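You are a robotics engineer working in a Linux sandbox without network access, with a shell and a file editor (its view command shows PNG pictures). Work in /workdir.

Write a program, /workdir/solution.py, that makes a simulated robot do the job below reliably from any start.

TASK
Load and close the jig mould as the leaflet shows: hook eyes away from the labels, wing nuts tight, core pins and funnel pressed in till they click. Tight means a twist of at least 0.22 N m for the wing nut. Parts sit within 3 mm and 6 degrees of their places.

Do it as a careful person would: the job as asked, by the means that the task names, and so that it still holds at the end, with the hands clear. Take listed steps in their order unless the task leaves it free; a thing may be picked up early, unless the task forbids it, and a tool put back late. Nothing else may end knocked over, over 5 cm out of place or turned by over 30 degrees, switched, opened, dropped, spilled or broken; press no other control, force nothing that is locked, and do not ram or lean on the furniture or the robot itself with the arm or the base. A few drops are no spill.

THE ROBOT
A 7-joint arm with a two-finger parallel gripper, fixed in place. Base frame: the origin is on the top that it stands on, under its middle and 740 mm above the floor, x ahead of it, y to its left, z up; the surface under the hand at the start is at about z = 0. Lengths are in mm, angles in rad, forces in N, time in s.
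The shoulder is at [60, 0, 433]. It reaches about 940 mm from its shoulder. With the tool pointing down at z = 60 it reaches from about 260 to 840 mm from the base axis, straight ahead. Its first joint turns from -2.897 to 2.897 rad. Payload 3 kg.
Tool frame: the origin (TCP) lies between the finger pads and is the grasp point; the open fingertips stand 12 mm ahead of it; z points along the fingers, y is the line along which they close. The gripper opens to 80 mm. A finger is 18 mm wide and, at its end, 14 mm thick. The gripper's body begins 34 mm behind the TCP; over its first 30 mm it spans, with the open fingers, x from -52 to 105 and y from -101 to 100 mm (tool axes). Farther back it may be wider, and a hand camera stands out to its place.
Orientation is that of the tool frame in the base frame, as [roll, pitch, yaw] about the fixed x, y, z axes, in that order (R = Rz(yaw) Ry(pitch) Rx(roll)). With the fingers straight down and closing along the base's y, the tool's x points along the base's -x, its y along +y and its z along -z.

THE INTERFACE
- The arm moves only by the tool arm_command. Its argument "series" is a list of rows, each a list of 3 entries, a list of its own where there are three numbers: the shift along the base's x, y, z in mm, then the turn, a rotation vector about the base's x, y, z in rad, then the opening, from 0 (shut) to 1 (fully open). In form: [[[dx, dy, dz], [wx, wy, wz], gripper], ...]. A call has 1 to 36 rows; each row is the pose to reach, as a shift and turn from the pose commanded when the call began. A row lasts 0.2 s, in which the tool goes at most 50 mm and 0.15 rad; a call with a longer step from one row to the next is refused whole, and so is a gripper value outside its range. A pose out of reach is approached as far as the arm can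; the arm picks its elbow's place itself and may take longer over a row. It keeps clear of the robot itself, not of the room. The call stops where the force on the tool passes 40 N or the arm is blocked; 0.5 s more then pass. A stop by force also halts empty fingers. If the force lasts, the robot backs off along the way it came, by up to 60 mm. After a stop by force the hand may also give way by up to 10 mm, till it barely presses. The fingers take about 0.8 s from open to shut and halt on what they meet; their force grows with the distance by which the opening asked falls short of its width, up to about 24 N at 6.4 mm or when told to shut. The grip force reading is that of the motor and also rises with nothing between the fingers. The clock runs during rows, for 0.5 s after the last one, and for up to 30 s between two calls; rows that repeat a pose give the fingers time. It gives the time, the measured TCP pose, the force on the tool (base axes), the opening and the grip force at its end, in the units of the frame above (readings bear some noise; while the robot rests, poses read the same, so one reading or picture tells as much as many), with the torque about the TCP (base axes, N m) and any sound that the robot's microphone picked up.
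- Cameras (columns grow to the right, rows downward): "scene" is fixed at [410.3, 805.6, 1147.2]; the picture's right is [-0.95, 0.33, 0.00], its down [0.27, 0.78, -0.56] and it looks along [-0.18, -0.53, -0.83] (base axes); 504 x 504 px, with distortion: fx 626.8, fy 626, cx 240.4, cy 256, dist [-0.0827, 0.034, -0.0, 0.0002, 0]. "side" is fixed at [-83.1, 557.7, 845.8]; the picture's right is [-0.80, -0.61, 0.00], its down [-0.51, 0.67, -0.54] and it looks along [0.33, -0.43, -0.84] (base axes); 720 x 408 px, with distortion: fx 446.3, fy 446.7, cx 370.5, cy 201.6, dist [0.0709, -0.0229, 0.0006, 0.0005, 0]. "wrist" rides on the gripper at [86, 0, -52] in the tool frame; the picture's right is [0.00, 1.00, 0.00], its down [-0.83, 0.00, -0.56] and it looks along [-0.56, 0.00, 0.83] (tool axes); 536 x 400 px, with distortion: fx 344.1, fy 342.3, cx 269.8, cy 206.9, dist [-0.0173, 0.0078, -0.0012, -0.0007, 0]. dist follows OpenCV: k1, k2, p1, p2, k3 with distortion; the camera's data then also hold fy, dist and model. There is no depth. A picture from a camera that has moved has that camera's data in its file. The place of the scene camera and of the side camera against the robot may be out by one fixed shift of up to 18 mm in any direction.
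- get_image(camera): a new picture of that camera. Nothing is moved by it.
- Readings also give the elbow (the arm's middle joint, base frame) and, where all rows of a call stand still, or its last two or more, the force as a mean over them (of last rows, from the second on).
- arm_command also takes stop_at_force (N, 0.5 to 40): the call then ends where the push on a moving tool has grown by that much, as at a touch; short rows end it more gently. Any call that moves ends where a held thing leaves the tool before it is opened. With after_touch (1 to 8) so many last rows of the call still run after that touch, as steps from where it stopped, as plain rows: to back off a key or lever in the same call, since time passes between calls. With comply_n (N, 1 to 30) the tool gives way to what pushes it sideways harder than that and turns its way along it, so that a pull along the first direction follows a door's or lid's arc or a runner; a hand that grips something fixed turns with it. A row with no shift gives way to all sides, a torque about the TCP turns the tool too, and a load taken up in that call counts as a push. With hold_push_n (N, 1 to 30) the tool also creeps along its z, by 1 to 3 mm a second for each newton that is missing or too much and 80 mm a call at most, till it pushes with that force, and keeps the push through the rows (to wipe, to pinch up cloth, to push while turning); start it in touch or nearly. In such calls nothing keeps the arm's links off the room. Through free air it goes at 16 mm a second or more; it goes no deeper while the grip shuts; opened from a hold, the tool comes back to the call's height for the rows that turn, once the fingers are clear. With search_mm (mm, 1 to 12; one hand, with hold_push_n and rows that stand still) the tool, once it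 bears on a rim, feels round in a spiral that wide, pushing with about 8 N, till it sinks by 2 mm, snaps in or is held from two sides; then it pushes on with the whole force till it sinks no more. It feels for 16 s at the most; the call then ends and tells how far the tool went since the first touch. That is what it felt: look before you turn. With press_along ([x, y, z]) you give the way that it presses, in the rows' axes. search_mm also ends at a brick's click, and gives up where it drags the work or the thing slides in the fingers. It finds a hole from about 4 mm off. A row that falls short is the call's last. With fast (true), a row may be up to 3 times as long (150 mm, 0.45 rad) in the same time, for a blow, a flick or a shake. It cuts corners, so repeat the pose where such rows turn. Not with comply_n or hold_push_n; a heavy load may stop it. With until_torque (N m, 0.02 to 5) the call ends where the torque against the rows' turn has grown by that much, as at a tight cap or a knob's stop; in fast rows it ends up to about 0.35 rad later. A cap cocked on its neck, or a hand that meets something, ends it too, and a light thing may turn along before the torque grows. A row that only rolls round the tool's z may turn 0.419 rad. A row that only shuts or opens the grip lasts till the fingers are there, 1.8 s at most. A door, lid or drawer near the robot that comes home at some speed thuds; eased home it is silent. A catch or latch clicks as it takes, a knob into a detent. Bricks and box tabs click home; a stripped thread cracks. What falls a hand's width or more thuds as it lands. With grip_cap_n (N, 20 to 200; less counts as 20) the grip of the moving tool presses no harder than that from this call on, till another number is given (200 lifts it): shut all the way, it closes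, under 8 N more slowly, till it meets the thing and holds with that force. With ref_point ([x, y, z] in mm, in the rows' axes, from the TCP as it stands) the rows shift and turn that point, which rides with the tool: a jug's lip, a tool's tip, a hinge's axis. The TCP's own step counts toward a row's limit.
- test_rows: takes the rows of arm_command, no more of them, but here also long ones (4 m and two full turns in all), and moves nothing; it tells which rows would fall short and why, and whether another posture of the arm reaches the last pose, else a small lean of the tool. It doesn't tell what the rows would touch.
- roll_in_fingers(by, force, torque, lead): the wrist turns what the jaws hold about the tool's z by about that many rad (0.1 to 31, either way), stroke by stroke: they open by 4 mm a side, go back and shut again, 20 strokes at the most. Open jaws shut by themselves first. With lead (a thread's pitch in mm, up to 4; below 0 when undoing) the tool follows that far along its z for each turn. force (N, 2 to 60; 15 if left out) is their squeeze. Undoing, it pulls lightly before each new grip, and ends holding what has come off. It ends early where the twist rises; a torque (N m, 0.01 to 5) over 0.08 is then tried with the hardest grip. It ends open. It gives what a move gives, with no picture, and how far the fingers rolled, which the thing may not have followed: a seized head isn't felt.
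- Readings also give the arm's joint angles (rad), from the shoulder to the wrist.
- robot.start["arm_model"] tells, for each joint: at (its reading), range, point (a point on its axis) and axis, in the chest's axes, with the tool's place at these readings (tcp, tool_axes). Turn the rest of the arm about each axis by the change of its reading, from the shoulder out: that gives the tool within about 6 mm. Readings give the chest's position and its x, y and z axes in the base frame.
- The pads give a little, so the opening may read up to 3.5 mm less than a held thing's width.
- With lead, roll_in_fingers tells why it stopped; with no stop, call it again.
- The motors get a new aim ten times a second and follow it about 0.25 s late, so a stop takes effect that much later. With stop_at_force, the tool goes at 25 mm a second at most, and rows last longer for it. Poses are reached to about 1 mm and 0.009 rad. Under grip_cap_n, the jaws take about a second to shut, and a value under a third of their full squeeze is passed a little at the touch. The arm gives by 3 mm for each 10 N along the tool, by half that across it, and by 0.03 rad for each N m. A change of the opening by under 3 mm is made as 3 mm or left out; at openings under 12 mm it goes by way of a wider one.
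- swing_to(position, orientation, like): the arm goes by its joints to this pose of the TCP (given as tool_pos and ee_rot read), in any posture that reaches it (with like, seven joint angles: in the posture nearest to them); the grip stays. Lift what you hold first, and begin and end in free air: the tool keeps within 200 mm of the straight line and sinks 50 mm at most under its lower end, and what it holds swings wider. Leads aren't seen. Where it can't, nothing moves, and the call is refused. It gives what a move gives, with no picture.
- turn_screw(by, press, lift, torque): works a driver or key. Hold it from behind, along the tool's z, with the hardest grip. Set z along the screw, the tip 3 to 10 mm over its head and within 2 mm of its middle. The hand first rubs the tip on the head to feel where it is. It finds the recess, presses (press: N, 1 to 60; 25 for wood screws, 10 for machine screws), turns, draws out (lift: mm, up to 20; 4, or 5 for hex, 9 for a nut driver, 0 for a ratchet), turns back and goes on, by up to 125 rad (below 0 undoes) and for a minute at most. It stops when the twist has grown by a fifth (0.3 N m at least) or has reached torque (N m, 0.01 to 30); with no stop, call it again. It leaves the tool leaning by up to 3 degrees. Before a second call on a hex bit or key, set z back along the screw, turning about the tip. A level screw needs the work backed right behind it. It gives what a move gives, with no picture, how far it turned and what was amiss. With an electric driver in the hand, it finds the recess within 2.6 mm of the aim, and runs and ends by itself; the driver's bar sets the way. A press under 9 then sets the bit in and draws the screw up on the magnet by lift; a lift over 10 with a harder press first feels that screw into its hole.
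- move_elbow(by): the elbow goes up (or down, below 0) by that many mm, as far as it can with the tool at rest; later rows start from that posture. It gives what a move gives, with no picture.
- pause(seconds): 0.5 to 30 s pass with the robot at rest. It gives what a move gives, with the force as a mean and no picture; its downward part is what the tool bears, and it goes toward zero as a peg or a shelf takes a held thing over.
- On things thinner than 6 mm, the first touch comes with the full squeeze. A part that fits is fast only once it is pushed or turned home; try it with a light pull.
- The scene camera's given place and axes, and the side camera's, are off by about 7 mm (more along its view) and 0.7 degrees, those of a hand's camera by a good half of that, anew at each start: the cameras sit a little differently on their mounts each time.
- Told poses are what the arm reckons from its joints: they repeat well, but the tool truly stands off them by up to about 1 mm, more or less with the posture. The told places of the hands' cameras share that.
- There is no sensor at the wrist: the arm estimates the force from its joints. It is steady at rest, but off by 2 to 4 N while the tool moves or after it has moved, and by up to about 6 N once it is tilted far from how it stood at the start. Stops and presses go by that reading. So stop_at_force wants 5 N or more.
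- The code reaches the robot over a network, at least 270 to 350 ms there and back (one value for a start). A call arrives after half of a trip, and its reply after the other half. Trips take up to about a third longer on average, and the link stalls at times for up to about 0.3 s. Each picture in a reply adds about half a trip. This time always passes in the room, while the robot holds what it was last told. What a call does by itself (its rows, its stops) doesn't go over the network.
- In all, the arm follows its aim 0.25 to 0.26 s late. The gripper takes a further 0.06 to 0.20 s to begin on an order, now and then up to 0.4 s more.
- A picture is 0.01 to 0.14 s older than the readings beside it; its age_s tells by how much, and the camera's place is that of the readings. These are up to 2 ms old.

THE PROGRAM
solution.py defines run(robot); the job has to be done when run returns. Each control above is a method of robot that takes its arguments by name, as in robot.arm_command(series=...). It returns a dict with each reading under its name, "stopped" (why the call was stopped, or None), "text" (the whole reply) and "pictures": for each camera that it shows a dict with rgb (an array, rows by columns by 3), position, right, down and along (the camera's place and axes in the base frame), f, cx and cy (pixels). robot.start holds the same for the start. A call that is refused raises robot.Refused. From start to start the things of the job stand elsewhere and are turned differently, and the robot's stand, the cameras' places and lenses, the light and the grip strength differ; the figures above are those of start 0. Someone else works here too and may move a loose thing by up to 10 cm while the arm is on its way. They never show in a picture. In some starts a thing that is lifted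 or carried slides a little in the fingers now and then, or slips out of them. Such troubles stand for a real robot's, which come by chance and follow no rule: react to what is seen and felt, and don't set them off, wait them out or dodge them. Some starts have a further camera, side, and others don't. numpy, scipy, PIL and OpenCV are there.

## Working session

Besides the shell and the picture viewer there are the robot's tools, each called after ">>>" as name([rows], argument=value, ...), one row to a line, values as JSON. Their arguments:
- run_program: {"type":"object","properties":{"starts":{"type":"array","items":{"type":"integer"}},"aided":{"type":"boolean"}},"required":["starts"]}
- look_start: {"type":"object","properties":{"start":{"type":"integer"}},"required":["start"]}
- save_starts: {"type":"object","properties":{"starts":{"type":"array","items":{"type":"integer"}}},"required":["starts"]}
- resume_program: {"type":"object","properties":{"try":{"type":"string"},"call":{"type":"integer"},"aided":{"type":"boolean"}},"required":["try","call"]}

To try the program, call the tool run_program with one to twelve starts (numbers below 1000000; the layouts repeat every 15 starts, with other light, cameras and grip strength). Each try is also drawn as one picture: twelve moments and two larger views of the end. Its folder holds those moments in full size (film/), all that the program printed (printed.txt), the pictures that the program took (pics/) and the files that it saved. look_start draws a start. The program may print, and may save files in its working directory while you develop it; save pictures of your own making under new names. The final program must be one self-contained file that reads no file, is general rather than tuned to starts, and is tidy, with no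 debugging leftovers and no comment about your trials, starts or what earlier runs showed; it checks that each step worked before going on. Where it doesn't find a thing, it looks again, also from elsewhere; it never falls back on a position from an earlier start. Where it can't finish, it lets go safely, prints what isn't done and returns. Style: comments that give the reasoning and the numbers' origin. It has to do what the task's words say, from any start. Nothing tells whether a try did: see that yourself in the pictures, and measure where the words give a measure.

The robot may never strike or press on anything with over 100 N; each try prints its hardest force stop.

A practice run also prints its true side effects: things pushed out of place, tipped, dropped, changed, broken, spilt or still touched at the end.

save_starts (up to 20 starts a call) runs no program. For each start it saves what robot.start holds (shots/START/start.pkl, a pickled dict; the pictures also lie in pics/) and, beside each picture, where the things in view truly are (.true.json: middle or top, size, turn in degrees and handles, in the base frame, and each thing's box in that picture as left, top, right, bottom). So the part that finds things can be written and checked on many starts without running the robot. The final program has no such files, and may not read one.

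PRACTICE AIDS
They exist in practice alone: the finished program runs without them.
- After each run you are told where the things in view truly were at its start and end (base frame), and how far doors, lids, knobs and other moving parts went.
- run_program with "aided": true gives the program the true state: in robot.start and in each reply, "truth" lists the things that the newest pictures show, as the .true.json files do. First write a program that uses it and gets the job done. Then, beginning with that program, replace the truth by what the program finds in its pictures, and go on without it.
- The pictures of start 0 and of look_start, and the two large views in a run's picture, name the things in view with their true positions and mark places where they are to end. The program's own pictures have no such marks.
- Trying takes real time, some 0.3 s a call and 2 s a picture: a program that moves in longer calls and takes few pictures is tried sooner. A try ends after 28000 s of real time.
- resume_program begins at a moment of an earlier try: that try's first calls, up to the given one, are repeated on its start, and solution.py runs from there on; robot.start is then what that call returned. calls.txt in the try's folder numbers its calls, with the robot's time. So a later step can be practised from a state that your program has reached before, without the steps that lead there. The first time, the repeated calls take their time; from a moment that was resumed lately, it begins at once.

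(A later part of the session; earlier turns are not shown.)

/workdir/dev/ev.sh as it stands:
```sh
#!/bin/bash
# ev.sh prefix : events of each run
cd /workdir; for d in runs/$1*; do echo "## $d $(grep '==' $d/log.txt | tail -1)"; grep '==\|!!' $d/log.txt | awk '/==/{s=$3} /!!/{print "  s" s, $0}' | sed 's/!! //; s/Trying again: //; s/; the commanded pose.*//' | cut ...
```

```bash
cd /workdir && W=170 dev/ev.sh 048; for d in runs/048*; do echo $d; grep -v "Gimbal\|if after" $d/printed.txt | tail -12 | cut -c1-250; done
```

```text
## runs/048_start122 [532] == end t 981.0 cpu 250 wall 1004
  s6 [314] INJECTED hook f 0.3 [ 288. -159.] lean -0.0
  s6 [314] injected.
  s6 [328] no way to the hook.
  s6 [419] the fingers touched something on their way to the hook.
  s6 [474] the fingers touched something on their way to the hook.
  s6 [527] Gave up on hook 2: the fingers touched something on their way to the hook.
  s6 [532] Not done: hook 2, hook 3, hook 4, putting the hooks' rack back, dowel 1, dowel 2, checking hook 1, checking hook 2, checking hook 3, checking hook 4, the cover
## runs/048_start124 [722] == end t 1164.6 cpu 192 wall 1142
  s6 [362] INJECTED hook f 0.3 [301. -89.] lean 0.0
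  s6 [362] injected.
  s11 [567] INJECTED dowel f 0.6 [318. -72.] lean -0.0
  s11 [567] injected.
  s11 [578] no way to the dowel.
  s11 [598] no way to the dowel.
  s11 [614] no way to the dowel.
  s11 [718] Gave up on dowel 2: no way to the dowel.
  s11 [722] Not done: dowel 2, checking hook 1, checking hook 2, checking hook 3, checking hook 4, the cover, drawing the mould out, washer 1, washer 2, wing nut 1, runni
## runs/048_start125 [856] == end t 1322.4 cpu 243 wall 1222
  s6 [281] INJECTED hook f 0.3 [ 276. -151.] lean 0.0
  s6 [281] injected.
  s10 [459] the arm stopped in row 2: the force on the tool passed its limit at 40 N (the readings are from after the stop).
  s10 [526] no way to the dowel.
  s10 [622] no way to the dowel.
  s10 [743] no way to the dowel.
  s10 [851] Gave up on dowel 1: no way to the dowel.
  s10 [856] Not done: dowel 1, dowel 2, checking hook 1, checking hook 2, checking hook 3, checking hook 4, the cover, drawing the mould out, washer 1, washer 2, wing nut
## runs/048_start126 [1441] == end t 2228.9 cpu 346 wall 2647
  s4 [245] the arm stopped in row 2: the force on the tool passed its limit at 40 N (the readings are from after the stop).
  s6 [324] INJECTED hook f 0.3 [ 207. -431.] lean 0.0
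  s6 [324] injected.
  s11 [476] INJECTED dowel f 0.6 [ 311. -482.] lean 0.0
  s11 [476] injected.
  s18 [587] the washer is not where it was.
  s19 [656] the washer is not where it was.
  s19 [732] INJECTED washer f 0.3 [303. -90.] lean 0.8
  s19 [732] injected.
  s22 [871] the wing nut is not where it was.
  s22 [922] INJECTED wing nut f 0.6 [ 318. -292.] lean -0.0
  s22 [922] injected.
  s22 [940] the wing nut is not where it was.
  s27 [1144] INJECTED core pin f 0.85 [ 292. -305.] lean -0.0
  s27 [1144] injected.
  s27 [1233] no way to the core pin.
  s27 [1297] no way to the core pin.
  s27 [1372] no way to the core pin.
  s27 [1436] Gave up on core pin 1: no way to the core pin.
  s27 [1441] Not done: core pin 1, core pin 2, core pin 3, core pin 4, the funnel, clearing the hand.
## runs/048_start127 [1129] == end t 1820.6 cpu 232 wall 2379
  s4 [240] the green insert is not where it was.
  s6 [398] INJECTED hook f 0.3 [ 227. -472.] lean 0.0
  s6 [398] injected.
  s6 [421] the fingers touched something on their way to the hook.
  s11 [577] INJECTED dowel f 0.6 [ 302. -488.] lean 0.0
  s11 [577] injected.
  s19 [730] INJECTED washer f 0.3 [ 288. -215.] lean 0.8
  s19 [730] injected.
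  s22 [898] INJECTED wing nut f 0.6 [ 353. -315.] lean 0.0
  s22 [898] injected.
  s27 [1074] INJECTED core pin f 0.85 [ 283. -297.] lean -0.0
  s27 [1074] injected.
  s27 [1085] no way to the core pin.
  s27 [1101] the core pin is not where it was.
  s27 [1111] no way to the core pin.
  s27 [1121] Gave up on core pin 1: no way to the core pin.
  s27 [1129] Not done: core pin 1, core pin 2, core pin 3, core pin 4, the funnel, clearing the hand.
## runs/048_start128 [610] == end t 964.6 cpu 148 wall 936
  s6 [297] INJECTED hook f 0.3 [290. -64.] lean 0.0
  s6 [297] injected.
  s6 [326] the fingers touched something on their way to the hook.
  s11 [537] INJECTED dowel f 0.6 [324. -69.] lean 0.0
  s11 [537] injected.
  s11 [549] no way to the dowel.
  s11 [569] no way to the dowel.
  s11 [586] no way to the dowel.
  s11 [606] Gave up on dowel 2: the dowel is not where it was.
  s11 [610] Not done: dowel 2, checking hook 1, checking hook 2, checking hook 3, checking hook 4, the cover, drawing the mould out, washer 1, washer 2, wing nut 1, runni
runs/048_start122
runs/048_start124
runs/048_start125
runs/048_start126
runs/048_start127
runs/048_start128
```

```bash
cd /workdir; ls; ls dev; cat dev/seg.sh; cat dev/lg.sh; cat dev/ev.sh; cat dev/res.sh; cat dev/build.sh; wc -l src/*
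```

```text
dev
log.txt
pics
runs
shots
solution.py
src
start0
view
base0.py
base1.py
build.sh
cal.pk
cam.py
ctl.py
d5.py
dbg.py
drop.py
e1.py
e2.py
e3.py
ed.py
ev.sh
fit2.py
fit3.py
fit4.py
fit5.py
fitbase.py
fitbase2.py
geo.py
kin.py
leaf.py
lg.sh
log.txt
mont.py
off.py
off2.py
off3.py
res.sh
seg.sh
t1.py
t10.py
t11.py
t12.py
t13.py
t14.py
t15.py
t16.py
t17.py
t18.py
t19.py
t2.py
t20.py
t21.py
t22.py
t23.py
t24.py
t25.py
t26.py
t27.py
t28.py
t29.py
t3.py
t30.py
t31.py
t32.py
t33.py
t34.py
t4.py
t5.py
t6.py
t7.py
t8.py
t9.py
t_prec.py
t_tour.py
topng.py
tour.py
vz.py
x0.npy
x1.npy
seg () 
{ 
    W=${W:-150} dev/lg.sh $1 | awk -v a="== $2 " -v b="== $3 " 'index($0,b){exit} index($0,a){f=1} f'
}
#!/bin/bash
# lg.sh [run prefix] : compact log
cd /workdir; d=$(ls -d runs/$1* | tail -1); echo $d
sed -e 's/stopped in row \([0-9]*\): the force on the tool changed.*/TOUCH\1/; s/stopped in row \([0-9]*\): the force on the tool passed.*/LIMIT\1/; s/stop_at_force/sf/; s/hold_push_n/hp/; s/[{}'"'"']//g; s/  */ /g; s/\[ /[/g; s/ \]/]/g' $d/log.txt | cut -c1-${W:-150}
#!/bin/bash
# ev.sh prefix : events of each run
cd /workdir; for d in runs/$1*; do echo "## $d $(grep '==' $d/log.txt | tail -1)"; grep '==\|!!' $d/log.txt | awk '/==/{s=$3} /!!/{print "  s" s, $0}' | sed 's/!! //; s/Trying again: //; s/; the commanded pose.*//' | cut -c1-${W:-130}; done
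#!/bin/bash
# usage: res.sh rundir step [extra python line]   -> builds solution.py for resume and prints the call number
cd /workdir; f=$(ls -d runs/$1* | head -1); st=$(find $f -name "state_$(printf %02d $2).pk")
dev/build.sh dev/dbg.py
python - "$st" >> solution.py <<'P'
import sys,zlib,base64
print('STATE =',repr(base64.b64encode(zlib.compress(open(sys.argv[1],'rb').read())).decode()))
P
echo "$3" >> solution.py; echo $f; grep -h "== $2 " $(find $f -name log.txt)
#!/bin/bash
cd /workdir; cat src/*.py "$@" > solution.py
   177 src/a_geometry.py
   207 src/b_shapes.py
   401 src/c_vision.py
   267 src/d_arm.py
   444 src/e_bench.py
   452 src/f_hands.py
   499 src/g_job.py
  2447 total
```

```bash
cd /workdir; cat src/a_geometry.py src/b_shapes.py
```

```text
"""Load and close the jig mould.

The leaflet's order is kept: inserts, hooks, dowels, cover, washers, wing nuts, core pins, funnel.

Everything is measured with the wrist camera, by fitting the edges of the parts' shapes to its
pictures. A part is measured from close by before it is gripped, then again in the fingers together
with the mould, and a third time in its place after it was let go. Lengths are in mm, angles in rad,
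forces in N. A pose is a 4 x 4 matrix in the robot's base frame unless its name says otherwise.
"""
import contextlib
import itertools

import cv2
import numpy as np
from scipy.ndimage import map_coordinates
from scipy.spatial.transform import Rotation

PI = np.pi
inverse = np.linalg.inv


class Trouble(Exception):
    """A step did not work out; the caller may try it again or give up."""


class NoWay(Trouble):
    """The arm cannot get to a pose."""


class FellShort(NoWay):
    """The arm's reach has ended on its way."""


class Lost(Trouble):
    """A thing is not where it was thought to be."""


# ----------------------------------------------------------------------------------------------
# Poses and boxes
# ----------------------------------------------------------------------------------------------

DOWN = np.diag([-1.0, 1.0, -1.0, 1.0])  # the tool with its fingers down and its camera towards -x
AXIS = np.array([60.0, 0.0])  # where the arm's first joint stands


def pose(x=0.0, y=0.0, z=0.0, yaw=0.0):
    c, s = np.cos(yaw), np.sin(yaw)
    return np.array([[c, -s, 0, x], [s, c, 0, y], [0, 0, 1, z], [0, 0, 0, 1.0]])


def turn(vector):
    """The pose that turns by a rotation vector."""
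    result = np.eye(4)
    result[:3, :3] = cv2.Rodrigues(np.array(vector, float))[0]
    return result


def hand(x, y, z, yaw, lean=0.0):
    """A tool pose; at yaw 0 the camera is on the -x side, and a lean over 0 lifts the camera."""
    return pose(x, y, z, yaw) @ DOWN @ turn([0, lean, 0])


def shifted(place, x=0.0, y=0.0, z=0.0):
    """The pose moved along the base's axes."""
    return pose(x, y, z) @ place


def at_height(place, z):
    return shifted(place, z=z - place[2, 3])


def spun(place, angle):
    """The pose turned about the upright through its own origin."""
    return pose(*place[:3, 3], angle) @ pose(*-place[:3, 3]) @ place


def apply(place, points):
    return np.asarray(points, float) @ place[:3, :3].T + place[:3, 3]


def yaw_of(place):
    """The heading, taken from the y axis, which a lean of the hand leaves level."""
    return np.arctan2(-place[0, 1], place[1, 1])


def tilt_of(place):
    return np.arccos(min(1.0, abs(place[2, 2])))


def turn_between(a, b):
    return Rotation.from_matrix(b[:3, :3] @ a[:3, :3].T).as_rotvec()


def distance(a, b):
    return np.linalg.norm(a[:3, 3] - b[:3, 3])


def wrapped(angle):
    return (angle + PI) % (2 * PI) - PI


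def unit(vectors):
    vectors = np.asarray(vectors, float)
    return vectors / np.maximum(np.linalg.norm(vectors, axis=-1, keepdims=True), 1e-9)


def between(start, path, step, step_angle=0.13):
    """Poses along straight lines through the path, at most step mm and step_angle rad apart."""
    poses = []
    for end in path:
        spin, shift = turn_between(start, end), end[:3, 3] - start[:3, 3]
        count = int(np.ceil(max(np.linalg.norm(shift) / step, np.linalg.norm(spin) / step_angle, 1)))
        for share in np.arange(1, count + 1) / count:
            poses.append(turn(spin * share) @ start)
            poses[-1][:3, 3] = start[:3, 3] + shift * share
        start = end
    return poses


def to_polar(place):
    """Radius and azimuth about the arm's axis, height, yaw, and the tilt about the tool's x and y."""
    x, y = place[:2, 3] - AXIS
    tipping = np.cross([0, 0, -1.0], place[:3, 2])
    tipping = unit(tipping) * np.arccos(np.clip(-place[2, 2], -1, 1))
    upright = turn(-tipping) @ place
    return np.r_[np.hypot(x, y), np.arctan2(y, x), place[2, 3], yaw_of(upright), (tipping @ upright[:3, :3])[:2]]


def from_polar(values):
    radius, azimuth, z, yaw, roll, lean = values
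    x, y = AXIS + radius * np.array([np.cos(azimuth), np.sin(azimuth)])
    return pose(x, y, z, yaw) @ DOWN @ turn([roll, lean, 0])


def arc(start, end):
    """Poses between two polar ones: the way leads round the robot, not through it."""
    change = np.abs(end - start)
    length = np.linalg.norm([change[0], change[1] * max(start[0], end[0]), change[2]])
    count = int(np.ceil(max(length / 40, np.linalg.norm(change[3:]) / 0.12, 1)))
    return [from_polar(start + (end - start) * k / count) for k in range(1, count + 1)]


def boxes(*spans):
    """Boxes from (x0, x1, y0, y1, z0, z1), each as four rows: middle, then three half edges."""
    spans = np.array(spans, float).reshape(-1, 3, 2)
    return np.concatenate([spans.mean(2)[:, None], np.diff(spans) / 2 * np.eye(3)], 1)


def moved(place, solids):
    result = solids @ place[:3, :3].T
    result[:, 0] += place[:3, 3]
    return result


def corners_of(solids):
    """The eight corners of each box."""
    return solids[:, None, 0] + np.array(list(itertools.product((-1, 1), repeat=3))) @ solids[:, 1:]


def lowest(place, solids):
    return corners_of(moved(place, solids))[..., 2].min()


def gap(first, second):
    """The least distance between two sets of boxes (a lower bound, by separating axes)."""
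    if not len(first) or not len(second):
        return np.inf
    sizes = [np.linalg.norm(solids[:, 1:], axis=(1, 2)) for solids in (first, second)]
    rough = np.linalg.norm(first[:, None, 0] - second[None, :, 0], axis=2) - sizes[0][:, None] - sizes[1]
    i, j = np.nonzero(rough <= max(rough.min(), 30))
    a, b = first[i], second[j]
    axes = unit(np.concatenate([a[:, 1:], b[:, 1:], np.cross(a[:, 1:, None], b[:, None, 1:]).reshape(-1, 9, 3)], 1))
    reach = np.abs(axes @ np.concatenate([a[:, 1:], b[:, 1:]], 1).transpose(0, 2, 1)).sum(2)
    apart = np.abs(np.einsum("nak,nk->na", axes, a[:, 0] - b[:, 0])) - reach
    return np.where(reach > 1e-3, apart, -np.inf).max(1).min()


# ----------------------------------------------------------------------------------------------
# The shapes of the things, measured in pictures of them. The origin is under a thing's middle;
# on the mould, x runs along the row of pockets and y away from the labels.
# ----------------------------------------------------------------------------------------------

def line(start, end, step=4.0):
    """Samples of an edge, each as a point and a direction. Corners are left out: they are blurred."""
    start, end = np.array(start, float), np.array(end, float)
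    count = max(1, round(np.linalg.norm(end - start) / step))
    shares = (np.arange(count)[:, None] + 0.5) / count
    return np.c_[start + (end - start) * shares, np.tile(unit(end - start), (count, 1))]


def outline(corners, z, step=4.0):
    return np.vstack([line((*a, z), (*b, z), step) for a, b in zip(corners, corners[1:])])


def rectangle(x0, x1, y0, y1, z, step=4.0):
    return outline([(x0, y0), (x1, y0), (x1, y1), (x0, y1), (x0, y0)], z, step)


def circle(x, y, z, radius, count=16, first=0.0, last=2 * PI):
    angles = first + (np.arange(count) + 0.5) * (last - first) / count
    c, s = np.cos(angles), np.sin(angles)
    return np.c_[x + radius * c, y + radius * s, 0 * c + z, -s, c, 0 * c]


def ring(radius, z, x=0.0, y=0.0, count=8):
    return circle(x, y, z, radius, count)[:, :3]


def dots(xs, ys, zs):
    return np.array(list(itertools.product(xs, ys, np.atleast_1d(zs))), float)


class Shape:
    """Sharp edges, and the solid blocks, upright rounds (x, y, radius, z0, z1) and wire of a thing."""

    def __init__(self, edges=(), blocks=(), rounds=(), wire=None, bounds=None):
        self.edges = np.vstack([np.zeros((0, 6)), *edges])
        self.blocks, self.rounds, self.wire = np.reshape(blocks, (-1, 6)), np.reshape(rounds, (-1, 5)), wire
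        solids = [*self.blocks, *[(x - r, x + r, y - r, y + r, z0, z1) for x, y, r, z0, z1 in self.rounds]]
        self.boxes = boxes(*solids) if bounds is None else bounds
        corners = corners_of(self.boxes).reshape(-1, 3)
        self.top, self.middle = corners[:, 2].max(), (corners.min(0) + corners.max(0)) / 2
        self.size = np.ptp(corners, axis=0).max() / 2
        rims = [circle(x, y, z, radius)[:, :3] for x, y, radius, *ends in self.rounds for z in ends]
        self.hull = np.vstack([self.edges[:, :3], *rims]) if len(self.rounds) else corners

    def foot(self, place):
        """The height of the lowest point when the thing has that pose."""
        return apply(place, self.hull)[:, 2].min()

    def contours(self, eye):
        """The sharp edges, and the outlines of the round pieces as seen from the eye."""
        edges = [self.edges]
        for x, y, radius, z0, z1 in self.rounds:
            away = np.hypot(eye[0] - x, eye[1] - y)
            if away > 2 * radius:
                for angle in np.arctan2(eye[1] - y, eye[0] - x) + np.arccos(radius / away) * np.array([-1, 1]):
                    side = x + radius * np.cos(angle), y + radius * np.sin(angle)
                    edges.append(line((*side, z0 + 1.5), (*side, z1 - 1.5), 2.5))
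        if self.wire is not None:
            aside = WIRE_RADIUS * unit(np.cross(self.wire[:, 3:], eye - self.wire[:, :3]))
            edges += [self.wire + np.c_[side * aside, 0 * aside] for side in (-1, 1)]
        return np.vstack(edges)

    def hides(self, points, eye, margin):
        """Which points lie behind the thing, grown by the margin, as seen from the eye."""
        ray = eye - points
        ray[np.abs(ray) < 1e-6] = 1e-6
        hidden = np.zeros(len(points), bool)
        for block in self.blocks:
            a, b = (block[::2] - margin - points) / ray, (block[1::2] + margin - points) / ray
            hidden |= np.minimum(a, b).max(1).clip(0) < np.maximum(a, b).min(1).clip(None, 1)
        for x, y, radius, z0, z1 in self.rounds:
            a, b = (z0 - margin - points[:, 2]) / ray[:, 2], (z1 + margin - points[:, 2]) / ray[:, 2]
            first, last = np.minimum(a, b).clip(0), np.maximum(a, b).clip(None, 1)
            nearest = (((x, y) - points[:, :2]) * ray[:, :2]).sum(1) / (ray[:, :2] ** 2).sum(1)
            closest = points[:, :2] + np.clip(nearest, first, last)[:, None] * ray[:, :2]
            hidden |= (first < last) & (np.linalg.norm(closest - (x, y), axis=1) < radius + margin)
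        return hidden


POCKETS = (-72.0, -24.0, 24.0, 72.0)
ENDS = (-113.0, 113.0)  # x of the studs and of the dowels
STUD_Y, DOWEL_Y, LABEL_Y, BOSS_Y = -20.0, 24.0, -45.0, -10.0
PIN_X, PIN_Y = -5.0, 23.2  # a core pin's hole, from the middle of its pocket
WIRE_RADIUS = 1.0

BASE = Shape([rectangle(-130, 130, -52, 52, 26, 6)]
             + [rectangle(x - 16.65, x + 16.65, -36.6, 36.6, 26, 8) for x in POCKETS]
             + [rectangle(x - 17.9, x + 17.9, -50.5, -39.3, 26, 7) for x in POCKETS]
             + [circle(x, DOWEL_Y, 26, 6.25) for x in ENDS],
             [(-130, 130, -52, 52, 0, 26)], [(x, STUD_Y, 3.9, 26, 63) for x in ENDS])
INSERT = Shape([outline([(side * x, y) for x, y in corners], 18, 3) for side in (-1, 1) for corners in
                ([(0, -36), (16, -36), (16, -3), (11.7, -3), (11.7, -31.8), (0, -31.8)],
                 [(0, 36), (16, 36), (16, 15), (11.7, 15), (11.7, 29.2), (0, 29.2)])]
               + [circle(0, -20, 18, 5.7), rectangle(-16, 16, -36, 36, 0, 3.5)]
               + [line((x, y, 0), (x, y, 18), 2) for x in (-16, 16) for y in (-36, 36)],
               [(-16, 16, -36, 36, 0, 15), (-16, 16, -36, -31.8, 0, 18), (-16, 16, 29.2, 36, 0, 18)],
               bounds=boxes((-16, 16, -36, -3, 0, 18), (-16, 16, 15, 36, 0, 18), (-16, 16, -36, 36, 0, 9)))
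HOOK = Shape(wire=np.vstack([line((-9, 26, 1.1), (-9, -16.5, 1.1), 2.5), circle(0, -16.5, 1.1, 9, 12, PI, 2 * PI),
                             line((9, -16.5, 1.1), (8.4, -10, 1.1), 2.5), line((-8, 27, 1.1), (2, 27, 1.1), 1.2),
                             circle(5.9, 27, 1.1, 2.9, 10, -2.4, 2.4)]), bounds=boxes((-10, 10, -26.5, 30.5, 0, 2.2)))
DOWEL = Shape([circle(0, 0, 40, 4.5), circle(0, 0, 38.5, 6), circle(0, 0, 1.3, 6, 24)], rounds=[(0, 0, 6, 1.3, 38.5)],
              bounds=boxes((-6, 6, -6, 6, 0, 40)))
COVER = Shape([rectangle(-130, 130, -38, 38, 10, 5), circle(0, BOSS_Y, 31, 16, 20), circle(0, BOSS_Y, 31, 6.2, 10),
               circle(0, BOSS_Y, 10, 16, 20)]
              + [circle(x, y, 10, r) for x in ENDS for y, r in ((DOWEL_Y, 6.26), (STUD_Y, 4.67))]
              + [circle(x + PIN_X, PIN_Y, 10, 1.95, 8) for x in POCKETS],
              [(-130, 130, -38, 38, 0, 10)], [(0, BOSS_Y, 16, 10, 31)])
WASHER = Shape([circle(0, 0, 8, 10.35, 28), circle(0, 0, 8, 5.3, 20), circle(0, 0, 0.5, 11, 28)], rounds=[(0, 0, 11, 0, 7.5)])
WING = [(8, 1.7), (11.7, 2), (18.9, 10), (18.9, 18), (16, 21), (10.8, 20.5), (7, 11)]  # its outline, as (x, z)
NUT = Shape([circle(0, 0, 11, 7.3, 28), circle(0, 0, 11, 5.2, 20), circle(0, 0, 0.5, 8, 28)]
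            + [line((side * x0, y, z0), (side * x1, y, z1), 3) for side in (-1, 1) for y in (-2, 2)
               for (x0, z0), (x1, z1) in zip(WING, WING[1:])]
            + [line((side * x, -1.5, z), (side * x, 1.5, z), 1.5) for side in (-1, 1) for x, z in WING[1:-1]],
            [(*sorted((side * x0, side * x1)), -2, 2, z0, z1) for side in (-1, 1) for x0, x1, z0, z1 in
             ((7, 12, 2, 12), (10, 19, 10, 18), (11, 16, 6.5, 20.6))],
            [(0, 0, 8, 0, 10.5)], bounds=boxes((-19, 19, -2, 2, 0, 21), (-8, 8, -8, 8, 0, 11)))
# The origins of the pin and of the funnel are under their heads, where their stems begin.
PIN = Shape([circle(0, 0, 15, 6.3, 24), circle(0, 0, 14.3, 7, 24), circle(0, 0, 0.3, 7, 24), circle(0, 0, -9, 1.8, 8)],
            rounds=[(0, 0, 7, 0, 14.3), (0, 0, 2, -9, 0)])
FUNNEL = Shape([circle(0, 0, 20, 15, 28), circle(0, 0, 20, 12.35, 24), circle(0, 0, 0.3, 15, 28)],
               rounds=[(0, 0, 15, 0, 19.5), (0, 0, 6, -9.5, 0)])
RACK = Shape([rectangle(-88, 88, -30, -8, 18, 6), rectangle(-88, 88, 21, 34, 18, 6)],
             bounds=boxes((-88, 88, -30, -8, 0, 18), (-88, 88, 21, 34, 0, 18), (-88, 88, -30, 34, 0, 6)))
HOLDER = Shape(blocks=[(-94, 94, -50, 50, 0, 15)])  # a little less than the block that the pins, dowels and funnel wait in
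IN_HOLES = (DOWEL, PIN, FUNNEL)
SLOPE = np.array([0, np.sin(PI / 6), np.cos(PI / 6)])  # the leaflet leans back by 30 degrees
LEAFLET = Shape([line((-208, 0, 1), (208, 0, 1), 8)]
                + [line((x, 0, 1), (x, 0, 1) + 150 * SLOPE, 5) for x in (-208, 208)],
                bounds=np.array([[153 * SLOPE, (212, 0, 0), 155 * SLOPE, np.cross((2, 0, 0), SLOPE)],
                                 *boxes(*[(-212, 212, y, 180, 0, 1.7 * y) for y in (30, 60, 90, 120)])]))


def fingers(opening):
    """The fingers in the tool's frame. The edges are those of their faces towards the camera."""
    edges, blocks = [], []
    for side in (-1, 1):
        y = side * opening / 2
        edges += [line((8.75, y + side * out, 7), (8.75, y + side * out, -6), 1.3) for out in (9.4, 14.25)]
        edges.append(line((8.75, y + side * 2, 9.3), (8.75, y + side * 9, 9.3), 0.7))
        blocks += [(-9, 9, *sorted((y, y + side * 14.5)), -8, 10),
                   (-10.5, 10.5, *sorted((y + side * 4, y + side * 27)), -34, -6)]
    return Shape(edges, blocks)


class Kind:
    """A sort of thing, and how to know it by its colours.

    It waits at `height`, looks the same after a turn of `period` (0 if it is round) and is sought on
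    a lattice of `step`. `rings` and `patches` are (tint, points); the rings lie round one upright, so
    they can be checked before the thing's turn is known.
    """

    def __init__(self, name, shape, height, period, step, rings, patches=()):
        self.name, self.shape, self.height, self.period, self.step = name, shape, height, period, step
        self.rings, self.patches, self.pivot = list(rings), list(patches), rings[0][1].mean(0) * (1, 1, 0)
        self.radius = np.linalg.norm(shape.contours(np.array([0, 0, 1e3]))[:, :2] - self.pivot[:2], axis=1).max()


INSERT_TINTS = ("red", "blue", "yellow", "green")
KINDS = {kind.name: kind for kind in [
    Kind("mould base", BASE, 0, 2 * PI, 7, [("grey", ring(4, 26))],
         [("grey", dots((-122, 122), (-44, 0, 44), 26)), ("grey", dots((-72, -24, 24, 72), (44,), 26)),
          ("not grey", dots([x + aside for x in POCKETS for aside in (-13, 13)], (LABEL_Y,), 26)),
          ("grey", dots((-48, 0, 48), (LABEL_Y,), 26))]),
    Kind("cover", COVER, 0, 2 * PI, 4, [("dark", ring(11, 31, y=BOSS_Y)), ("grey", ring(11, 31, y=BOSS_Y)),
                                        ("not dark", ring(50, 10, y=BOSS_Y))],
         [("grey", dots((-123, -70, 70, 123), (-32, 0, 32), 10)), ("not grey", dots((-142, 142), (-25, 0, 25), 0))]),
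    *[Kind(tint + " insert", INSERT, 0, 2 * PI, 2, [("grey", ring(2, 18, y=-20, count=4)), (tint, ring(11, 18, y=-20))],
           [(tint, dots((-12, 12), (0, 16, 32), 18))]) for tint in INSERT_TINTS],
    Kind("hook", HOOK, 18.3, 2 * PI, 1.3, [("thin", dots((0,), (-25.5,), 1.1)), ("wood", ring(16, 1.1, y=-25.5))],
         [("thin", HOOK.wire[17:29:2, :3]), ("thin", dots((-5, 0, 3, 8), (27,), 1.1)),
          ("thin", dots((-9,), (-14, -10, 4, 14, 22, 25), 1.1)), ("not thin", dots((-13.5, -4.5), (-15, 5, 14, 22), 1.1))]),
    Kind("dowel", DOWEL, 7, 0, 1.5, [("grey", ring(2.5, 40)), ("wood", ring(16, 40, count=12))]),
    Kind("washer", WASHER, 0, 0, 1.5, [("yellow", ring(7.7, 8, count=12)), ("wood", ring(19, 4, count=12))]),
    Kind("wing nut", NUT, 0, PI, 1.5, [("not wood", ring(6, 11, count=12)), ("wood", ring(27, 10, count=12))],
         [("steel", np.vstack([ring(6, 11), dots((-15, -13, 13, 15), (0,), 19)]))]),
    Kind("core pin", PIN, 18, 0, 1.5, [("grey", ring(4.5, 15)), ("white", ring(4.5, 15)), ("wood", ring(19, 10, count=12))]),
    Kind("funnel", FUNNEL, 18, 0, 2, [("orange", ring(12, 20, count=12)), ("not orange", ring(25, 18, count=12))]),
    Kind("leaflet", LEAFLET, 0, 2 * PI, 8, [("grey", dots((0,), (4,), 7))],
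         [("wood", dots((-200, -160, 160, 200), (-8,), 0)), ("grey", dots((-199, -100, 100, 199), (4,), 7)),
          ("grey", np.vstack([dots((-199, -100, 0, 100, 199), (up / 2,), up * 0.87) for up in (50, 100)])),
          ("not grey", np.vstack([dots((-220, 220), (0,), 0), dots((-220, 220), (15,), 26)]))]),
]}


# How a part may come to rest after a fall, as (its pose, the turn after which that looks the same).
ON_SIDE, ON_END, ON_HEAD = turn([0, PI / 2, 0]), turn([PI / 2, 0, 0]), turn([0, PI, 0])
UPRIGHT, ROUND = (np.eye(4), 2 * PI), (np.eye(4), 0)
# For each part: the tint that sets it off from the table, and its ways to rest.
FALLEN = {
    **{tint + " insert": (tint, [UPRIGHT, (ON_HEAD, PI), *[(rest, 2 * PI) for rest in (ON_SIDE, ON_SIDE.T, ON_END, ON_END.T)]])
       for tint in INSERT_TINTS},
    "hook": ("thin", [UPRIGHT, (ON_HEAD, 2 * PI)]),
    "dowel": ("pale", [ROUND, (ON_SIDE, PI)]),
    "cover": ("grey", [UPRIGHT]),
    "washer": ("yellow", [ROUND, (ON_SIDE, PI)]),
    "wing nut": ("pale", [(np.eye(4), PI), (ON_END, 2 * PI)]),
    "core pin": ("pale", [ROUND, (ON_SIDE, 2 * PI), (ON_HEAD, 0)]),
    "funnel": ("orange", [ROUND, (ON_SIDE, 2 * PI), (ON_HEAD, 0)]),
}
```

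```bash
cd /workdir; cat src/d_arm.py
```

```text
# ----------------------------------------------------------------------------------------------
# The arm
# ----------------------------------------------------------------------------------------------

class Chain:
    """The arm's joints. The controller follows a path with the least joint motion, and so does this."""

    def __init__(self, start):
        model, chest = start["arm_model"], np.array(start["chest position"])
        self.zero = np.array(model["at"])
        self.low, self.high = np.array(model["range"]).T
        self.points, self.axes = np.array(model["point"]) + chest, unit(model["axis"])
        self.tcp, self.tool = np.array(model["tcp"]) + chest, np.array(model["tool_axes"]).T

    def forward(self, joints):
        """For each posture: the tool's place and axes, the Jacobian (m, rad) and the joints' places."""
        rotation, shift = np.tile(np.eye(3), (len(joints), 1, 1)), np.zeros((len(joints), 3))
        points, axes = [], []
        for point, axis, angle in zip(self.points, self.axes, (joints - self.zero).T):
            points.append(rotation @ point + shift)
            axes.append(rotation @ axis)
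            rotation = rotation @ Rotation.from_rotvec(angle[:, None] * axis).as_matrix()
            shift = points[-1] - rotation @ point
        tcp, points, axes = rotation @ self.tcp + shift, np.stack(points, 1), np.stack(axes, 1)
        jacobian = np.concatenate([np.cross(axes, tcp[:, None] - points) / 1000, axes], 2).transpose(0, 2, 1)
        return tcp, rotation @ self.tool, jacobian, points

    def follow(self, joints, path):
        """The postures at the path's end and the worst strain on the way, for each first posture."""
        joints = np.atleast_2d(joints).astype(float)
        worst = np.zeros(len(joints))
        for place in path:
            for _ in range(3):
                tcp, rotation, jacobian, points = self.forward(joints)
                spin = Rotation.from_matrix(place[:3, :3] @ rotation.transpose(0, 2, 1)).as_rotvec()
                error = np.c_[(place[:3, 3] - tcp) / 1000, spin]
                across = jacobian.transpose(0, 2, 1)
                joints = joints + (across @ np.linalg.solve(jacobian @ across + 1e-4 * np.eye(6), error[..., None]))[..., 0]
            worst = np.maximum(worst, self.strain(joints, points) + 9 * (np.abs(error).max(1) > 0.015))
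        return joints, worst

    def strain(self, joints, points):
        """0 for an easy posture, 1 and more with a joint at its end or the elbow swung down low."""
        room = np.minimum(joints - self.low, self.high - joints) - 0.03
        wanted = np.array([0.4, 0.3, 0.4, 0.15, 0.3, 0.2, 0.4])
        return np.maximum((1 - room / wanted).clip(0).max(1) ** 2, (620 - points[:, 3, 2]).clip(0) ** 2 / 220 ** 2)

    def alternatives(self, joints, place):
        """Two chains of postures, one each way, that leave the tool where it is."""
        postures = np.array([joints, joints], float)
        way = np.array([[1.0], [-1.0]]) * np.linalg.svd(self.forward(postures[:1])[2])[2][0, -1]
        chains, alive = ([], []), [True, True]
        limit = max(1, self.follow(joints, [place])[1][0])
        for _ in range(40):
            free = np.linalg.svd(self.forward(postures)[2])[2][:, -1]
            way = free * np.sign((free * way).sum(1, keepdims=True))
            postures, strain = self.follow(postures + 0.15 * way, [place])
            for side in (0, 1):
                alive[side] = alive[side] and strain[side] < limit
                if alive[side]:
                    chains[side].append(postures[side])
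        return chains


class Arm:
    """Moves the tool. Every move counts from where the tool is measured to be."""

    def __init__(self, robot):
        self.robot, self.chain, self.reading = robot, Chain(robot.start), robot.start
        self.opening = min(80.0, self.width)
        self.clicked = False  # whether the microphone has heard something snap in
        self.error = np.zeros(3)  # of the told place, up to 1 mm; the latest picture's data tell it

    @property
    def place(self):
        result = pose(*self.reading["tool_pos"] + self.error)
        result[:3, :3] = Rotation.from_euler("xyz", self.reading["ee_rot"]).as_matrix()
        return result

    @property
    def height(self):
        return self.place[2, 3]

    @property
    def width(self):
        return self.reading["width"]

    @property
    def joints(self):
        return np.array(self.reading["joint angles"])

    def rows(self, poses):
        rows, start, last = [], self.place, np.zeros(3)
        for place in poses:
            spin = turn_between(start, place)
            last = min((spin, spin - 2 * PI * unit(spin)), key=lambda v: np.linalg.norm(v - last))
            shift = place[:3, 3] - start[:3, 3]
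            shift = np.round(shift) if place is poses[-1] else shift  # the arm moves in whole millimetres
            rows.append([shift.tolist(), last.tolist(), self.opening / 80])
        return rows

    def command(self, poses, **options):
        """One call with a row for each pose. Tells whether it was stopped."""
        self.reading = self.robot.arm_command(series=self.rows(poses), **options)
        self.clicked |= any(sound in self.reading["text"].partition("heard")[2] for sound in ("snap", "click"))
        return bool(self.reading["stopped"])

    def reaches(self, path):
        """Ask the robot whether it can follow the path from where it stands."""
        poses = between(self.place, path, 45)
        stride = len(poses) // 36 + 1
        reply = self.robot.test_rows(series=self.rows(poses[::-stride][::-1]))
        return "would fall short" not in reply["text"]

    def go(self, *path, step=40):
        """Move through free air, step mm in each row of 0.2 s."""
        poses = between(self.place, path, step)
        for first in range(0, len(poses), 22):  # 22 rows stay under half a turn
            part = poses[first:first + 22]
            stopped = self.command(part)
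            if not stopped and distance(self.place, part[-1]) > 2:  # the arm had been sprung by a push
                stopped = self.command(between(self.place, part[-1:], step)[:22])
            if stopped:
                raise Trouble("the arm " + self.reading["stopped"].partition(";")[0])
            if distance(self.place, part[-1]) > 4:
                raise FellShort("the arm did not get there")

    def rise(self, z, step=20):
        """Go straight up; where the reach ends, go on aslant towards the middle of the arm's range."""
        if self.height < z - 1:
            try:
                self.go(at_height(self.place, z), step=step)
            except FellShort:
                radius, azimuth = to_polar(self.place)[:2]
                aside = 45 * np.sign(450 - radius) * np.array([np.cos(azimuth), np.sin(azimuth)])
                self.go(shifted(at_height(self.place, z), *aside), step=step)

    def trim(self, goal):
        """Correct the pose, unless it is within half of the arm's steps of 1 mm and 0.0087 rad."""
        spin = np.round(0.95 * turn_between(self.place, goal) / 0.0087) * 0.0087
        if not spin.any() and np.abs(goal - self.place)[:3, 3].max() < 0.56:
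            return False
        trimmed = turn(spin) @ self.place
        trimmed[:3, 3] = goal[:3, 3]
        self.go(trimmed, step=10)
        return True

    def feel(self, goal, step=1.6, force=6):
        """Go straight to the goal unless something is touched, and tell whether it was.

        A touch on something rigid peaks at about 14 N for each mm of the row's length.
        """
        poses = between(self.place, [goal], step)
        return any(self.command(poses[first:first + 36], stop_at_force=force) for first in range(0, len(poses), 36))

    def lower(self, z, step=1.6, force=6):
        return self.feel(at_height(self.place, z), step, force)

    def press(self, force, rows, path=(), **options):
        """Push downwards with that force for so many rows, then along the path."""
        self.command([self.place] * rows + list(path), hold_push_n=force, press_along=[0, 0, -1], **options)

    def ease(self):
        """Take the push off slowly, so that nothing springs: the arm gives 0.3 mm for each newton."""
        if self.reading["force"][2] > 5:
            self.command(between(self.place, [shifted(self.place, z=0.3 * (self.reading["force"][2] - 2))], 2))

    def grip(self, opening):
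        self.opening = float(np.clip(opening, 0, 80))
        self.command([self.place])
        return self.width

    def swing(self, postures):
        """Go through other postures at the same tool pose, in steps that keep the tool within 5 mm."""
        position, angles = list(self.reading["tool_pos"]), list(self.reading["ee_rot"])
        for posture in postures[::-5][::-1]:
            try:
                self.reading = self.robot.swing_to(position=position, orientation=angles, like=posture.tolist())
            except self.robot.Refused:
                return

    def relax(self):
        """With a joint at its end, take an easier posture at the same tool pose."""
        def strain(postures):
            return self.chain.follow(postures, [self.place])[1][0]

        if strain(self.joints) > 0.85:
            swings = [chain[:k + 1] for chain in self.chain.alternatives(self.joints, self.place) for k in range(len(chain))]
            self.swing(min(swings, key=lambda swing: strain(swing[-1]) + 0.02 * len(swing), default=[]))

    def routes(self, start, joints, goal, then, clear):
        """Ways from start to goal after which the poses `then` are in reach, the easiest first.

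        Each is (cost, first leg, change of posture, second leg, last posture). Close to its column the
        arm must hold its wrist outwards, far away inwards; about 350 mm out the forearm is upright and
        either is possible, so the posture is changed there.
        """
        here, there = to_polar(start), to_polar(goal)
        rest = between(goal, then, 40)
        found = []

        def leg(a, b):
            """Close to the column the hand has no room to turn: it then goes straight out and straight in."""
            corners = [a, *(np.r_[max(end[0], 280), end[1:]] for end in (a, b)), b]
            ways = arc(a, b), [place for ends in zip(corners, corners[1:]) for place in arc(*ends)]
            return next((way for way in ways if clear(way)), None)

        for way in (0, 1):
            change = wrapped(there[3] - here[3])
            there[3] = here[3] + change - way * 2 * PI * np.sign(change)
            effort = 0.05 * abs(there[3] - here[3])
            direct = leg(here, there)
            if direct:
                end, strain = self.chain.follow(joints, direct + rest)
                found.append((strain[0] + effort, strain[0], direct, [], [], end[0]))
                if found[-1][0] < 0.3:
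                    break
            for radius in (350, 270):
                middle = np.r_[radius, (here + there)[1:4] / 2, 0, 0]
                first, second = leg(here, middle), leg(middle, there)
                if not first or not second:
                    continue
                halfway, first_strain = self.chain.follow(joints, first)
                if first_strain[0] >= 1:
                    continue
                chains = self.chain.alternatives(halfway[0], first[-1])
                swings = [[]] + [chain[:k + 1] for chain in chains for k in range(1, len(chain), 2)]
                ends, strains = self.chain.follow([(swing or halfway)[-1] for swing in swings], second + rest)
                for swing, end, strain in zip(swings, ends, np.maximum(strains, first_strain[0])):
                    found.append((strain + effort + 0.15 + 0.01 * len(swing), strain, first, swing, second, end))
        # The last joint's range is lopsided: with the fifth wound the other way, little of it is left.
        found.sort(key=lambda route: route[0] + 0.2 * max(0, route[-1][4] - 0.5))
        return [route[:1] + route[2:] for route in found if route[1] < 1]

    def change_posture(self, goal, then, clear):
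        """Take a posture from which a route leads to the goal. Tells whether there was one."""
        chains = self.chain.alternatives(self.joints, self.place)
        swings = [chain[:len(chain) * share // 4] for share in (1, 2, 3) for chain in chains if len(chain) > 3]
        swing = next((swing for swing in swings if self.routes(self.place, swing[-1], goal, then, clear)), [])
        self.swing(swing)
        return bool(swing)

    def travel(self, goal, then, clear, step=40):
        """Take the easiest route that the robot itself finds in reach; plan anew if it ends in a poor posture."""
        changed = False
        for _ in range(4):
            self.relax()
            routes = self.routes(self.place, self.joints, goal, then, clear)[:6]
            route = next((route for route in routes if self.reaches(route[1] + ([] if route[2] else route[3] + list(then)))), None)
            if route is None:
                if changed or not clear([goal]) or not self.change_posture(goal, then, clear):
                    break
                changed = True
                continue
            _, first, swing, second, _ = route
            try:
                self.go(*first, step=step)
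                self.swing(swing)
                if not swing or self.reaches(second + list(then)):
                    self.go(*second, step=step)
                    if not then or self.reaches(then):
                        return
            except FellShort:
                continue
        raise NoWay("no way to that pose")
```

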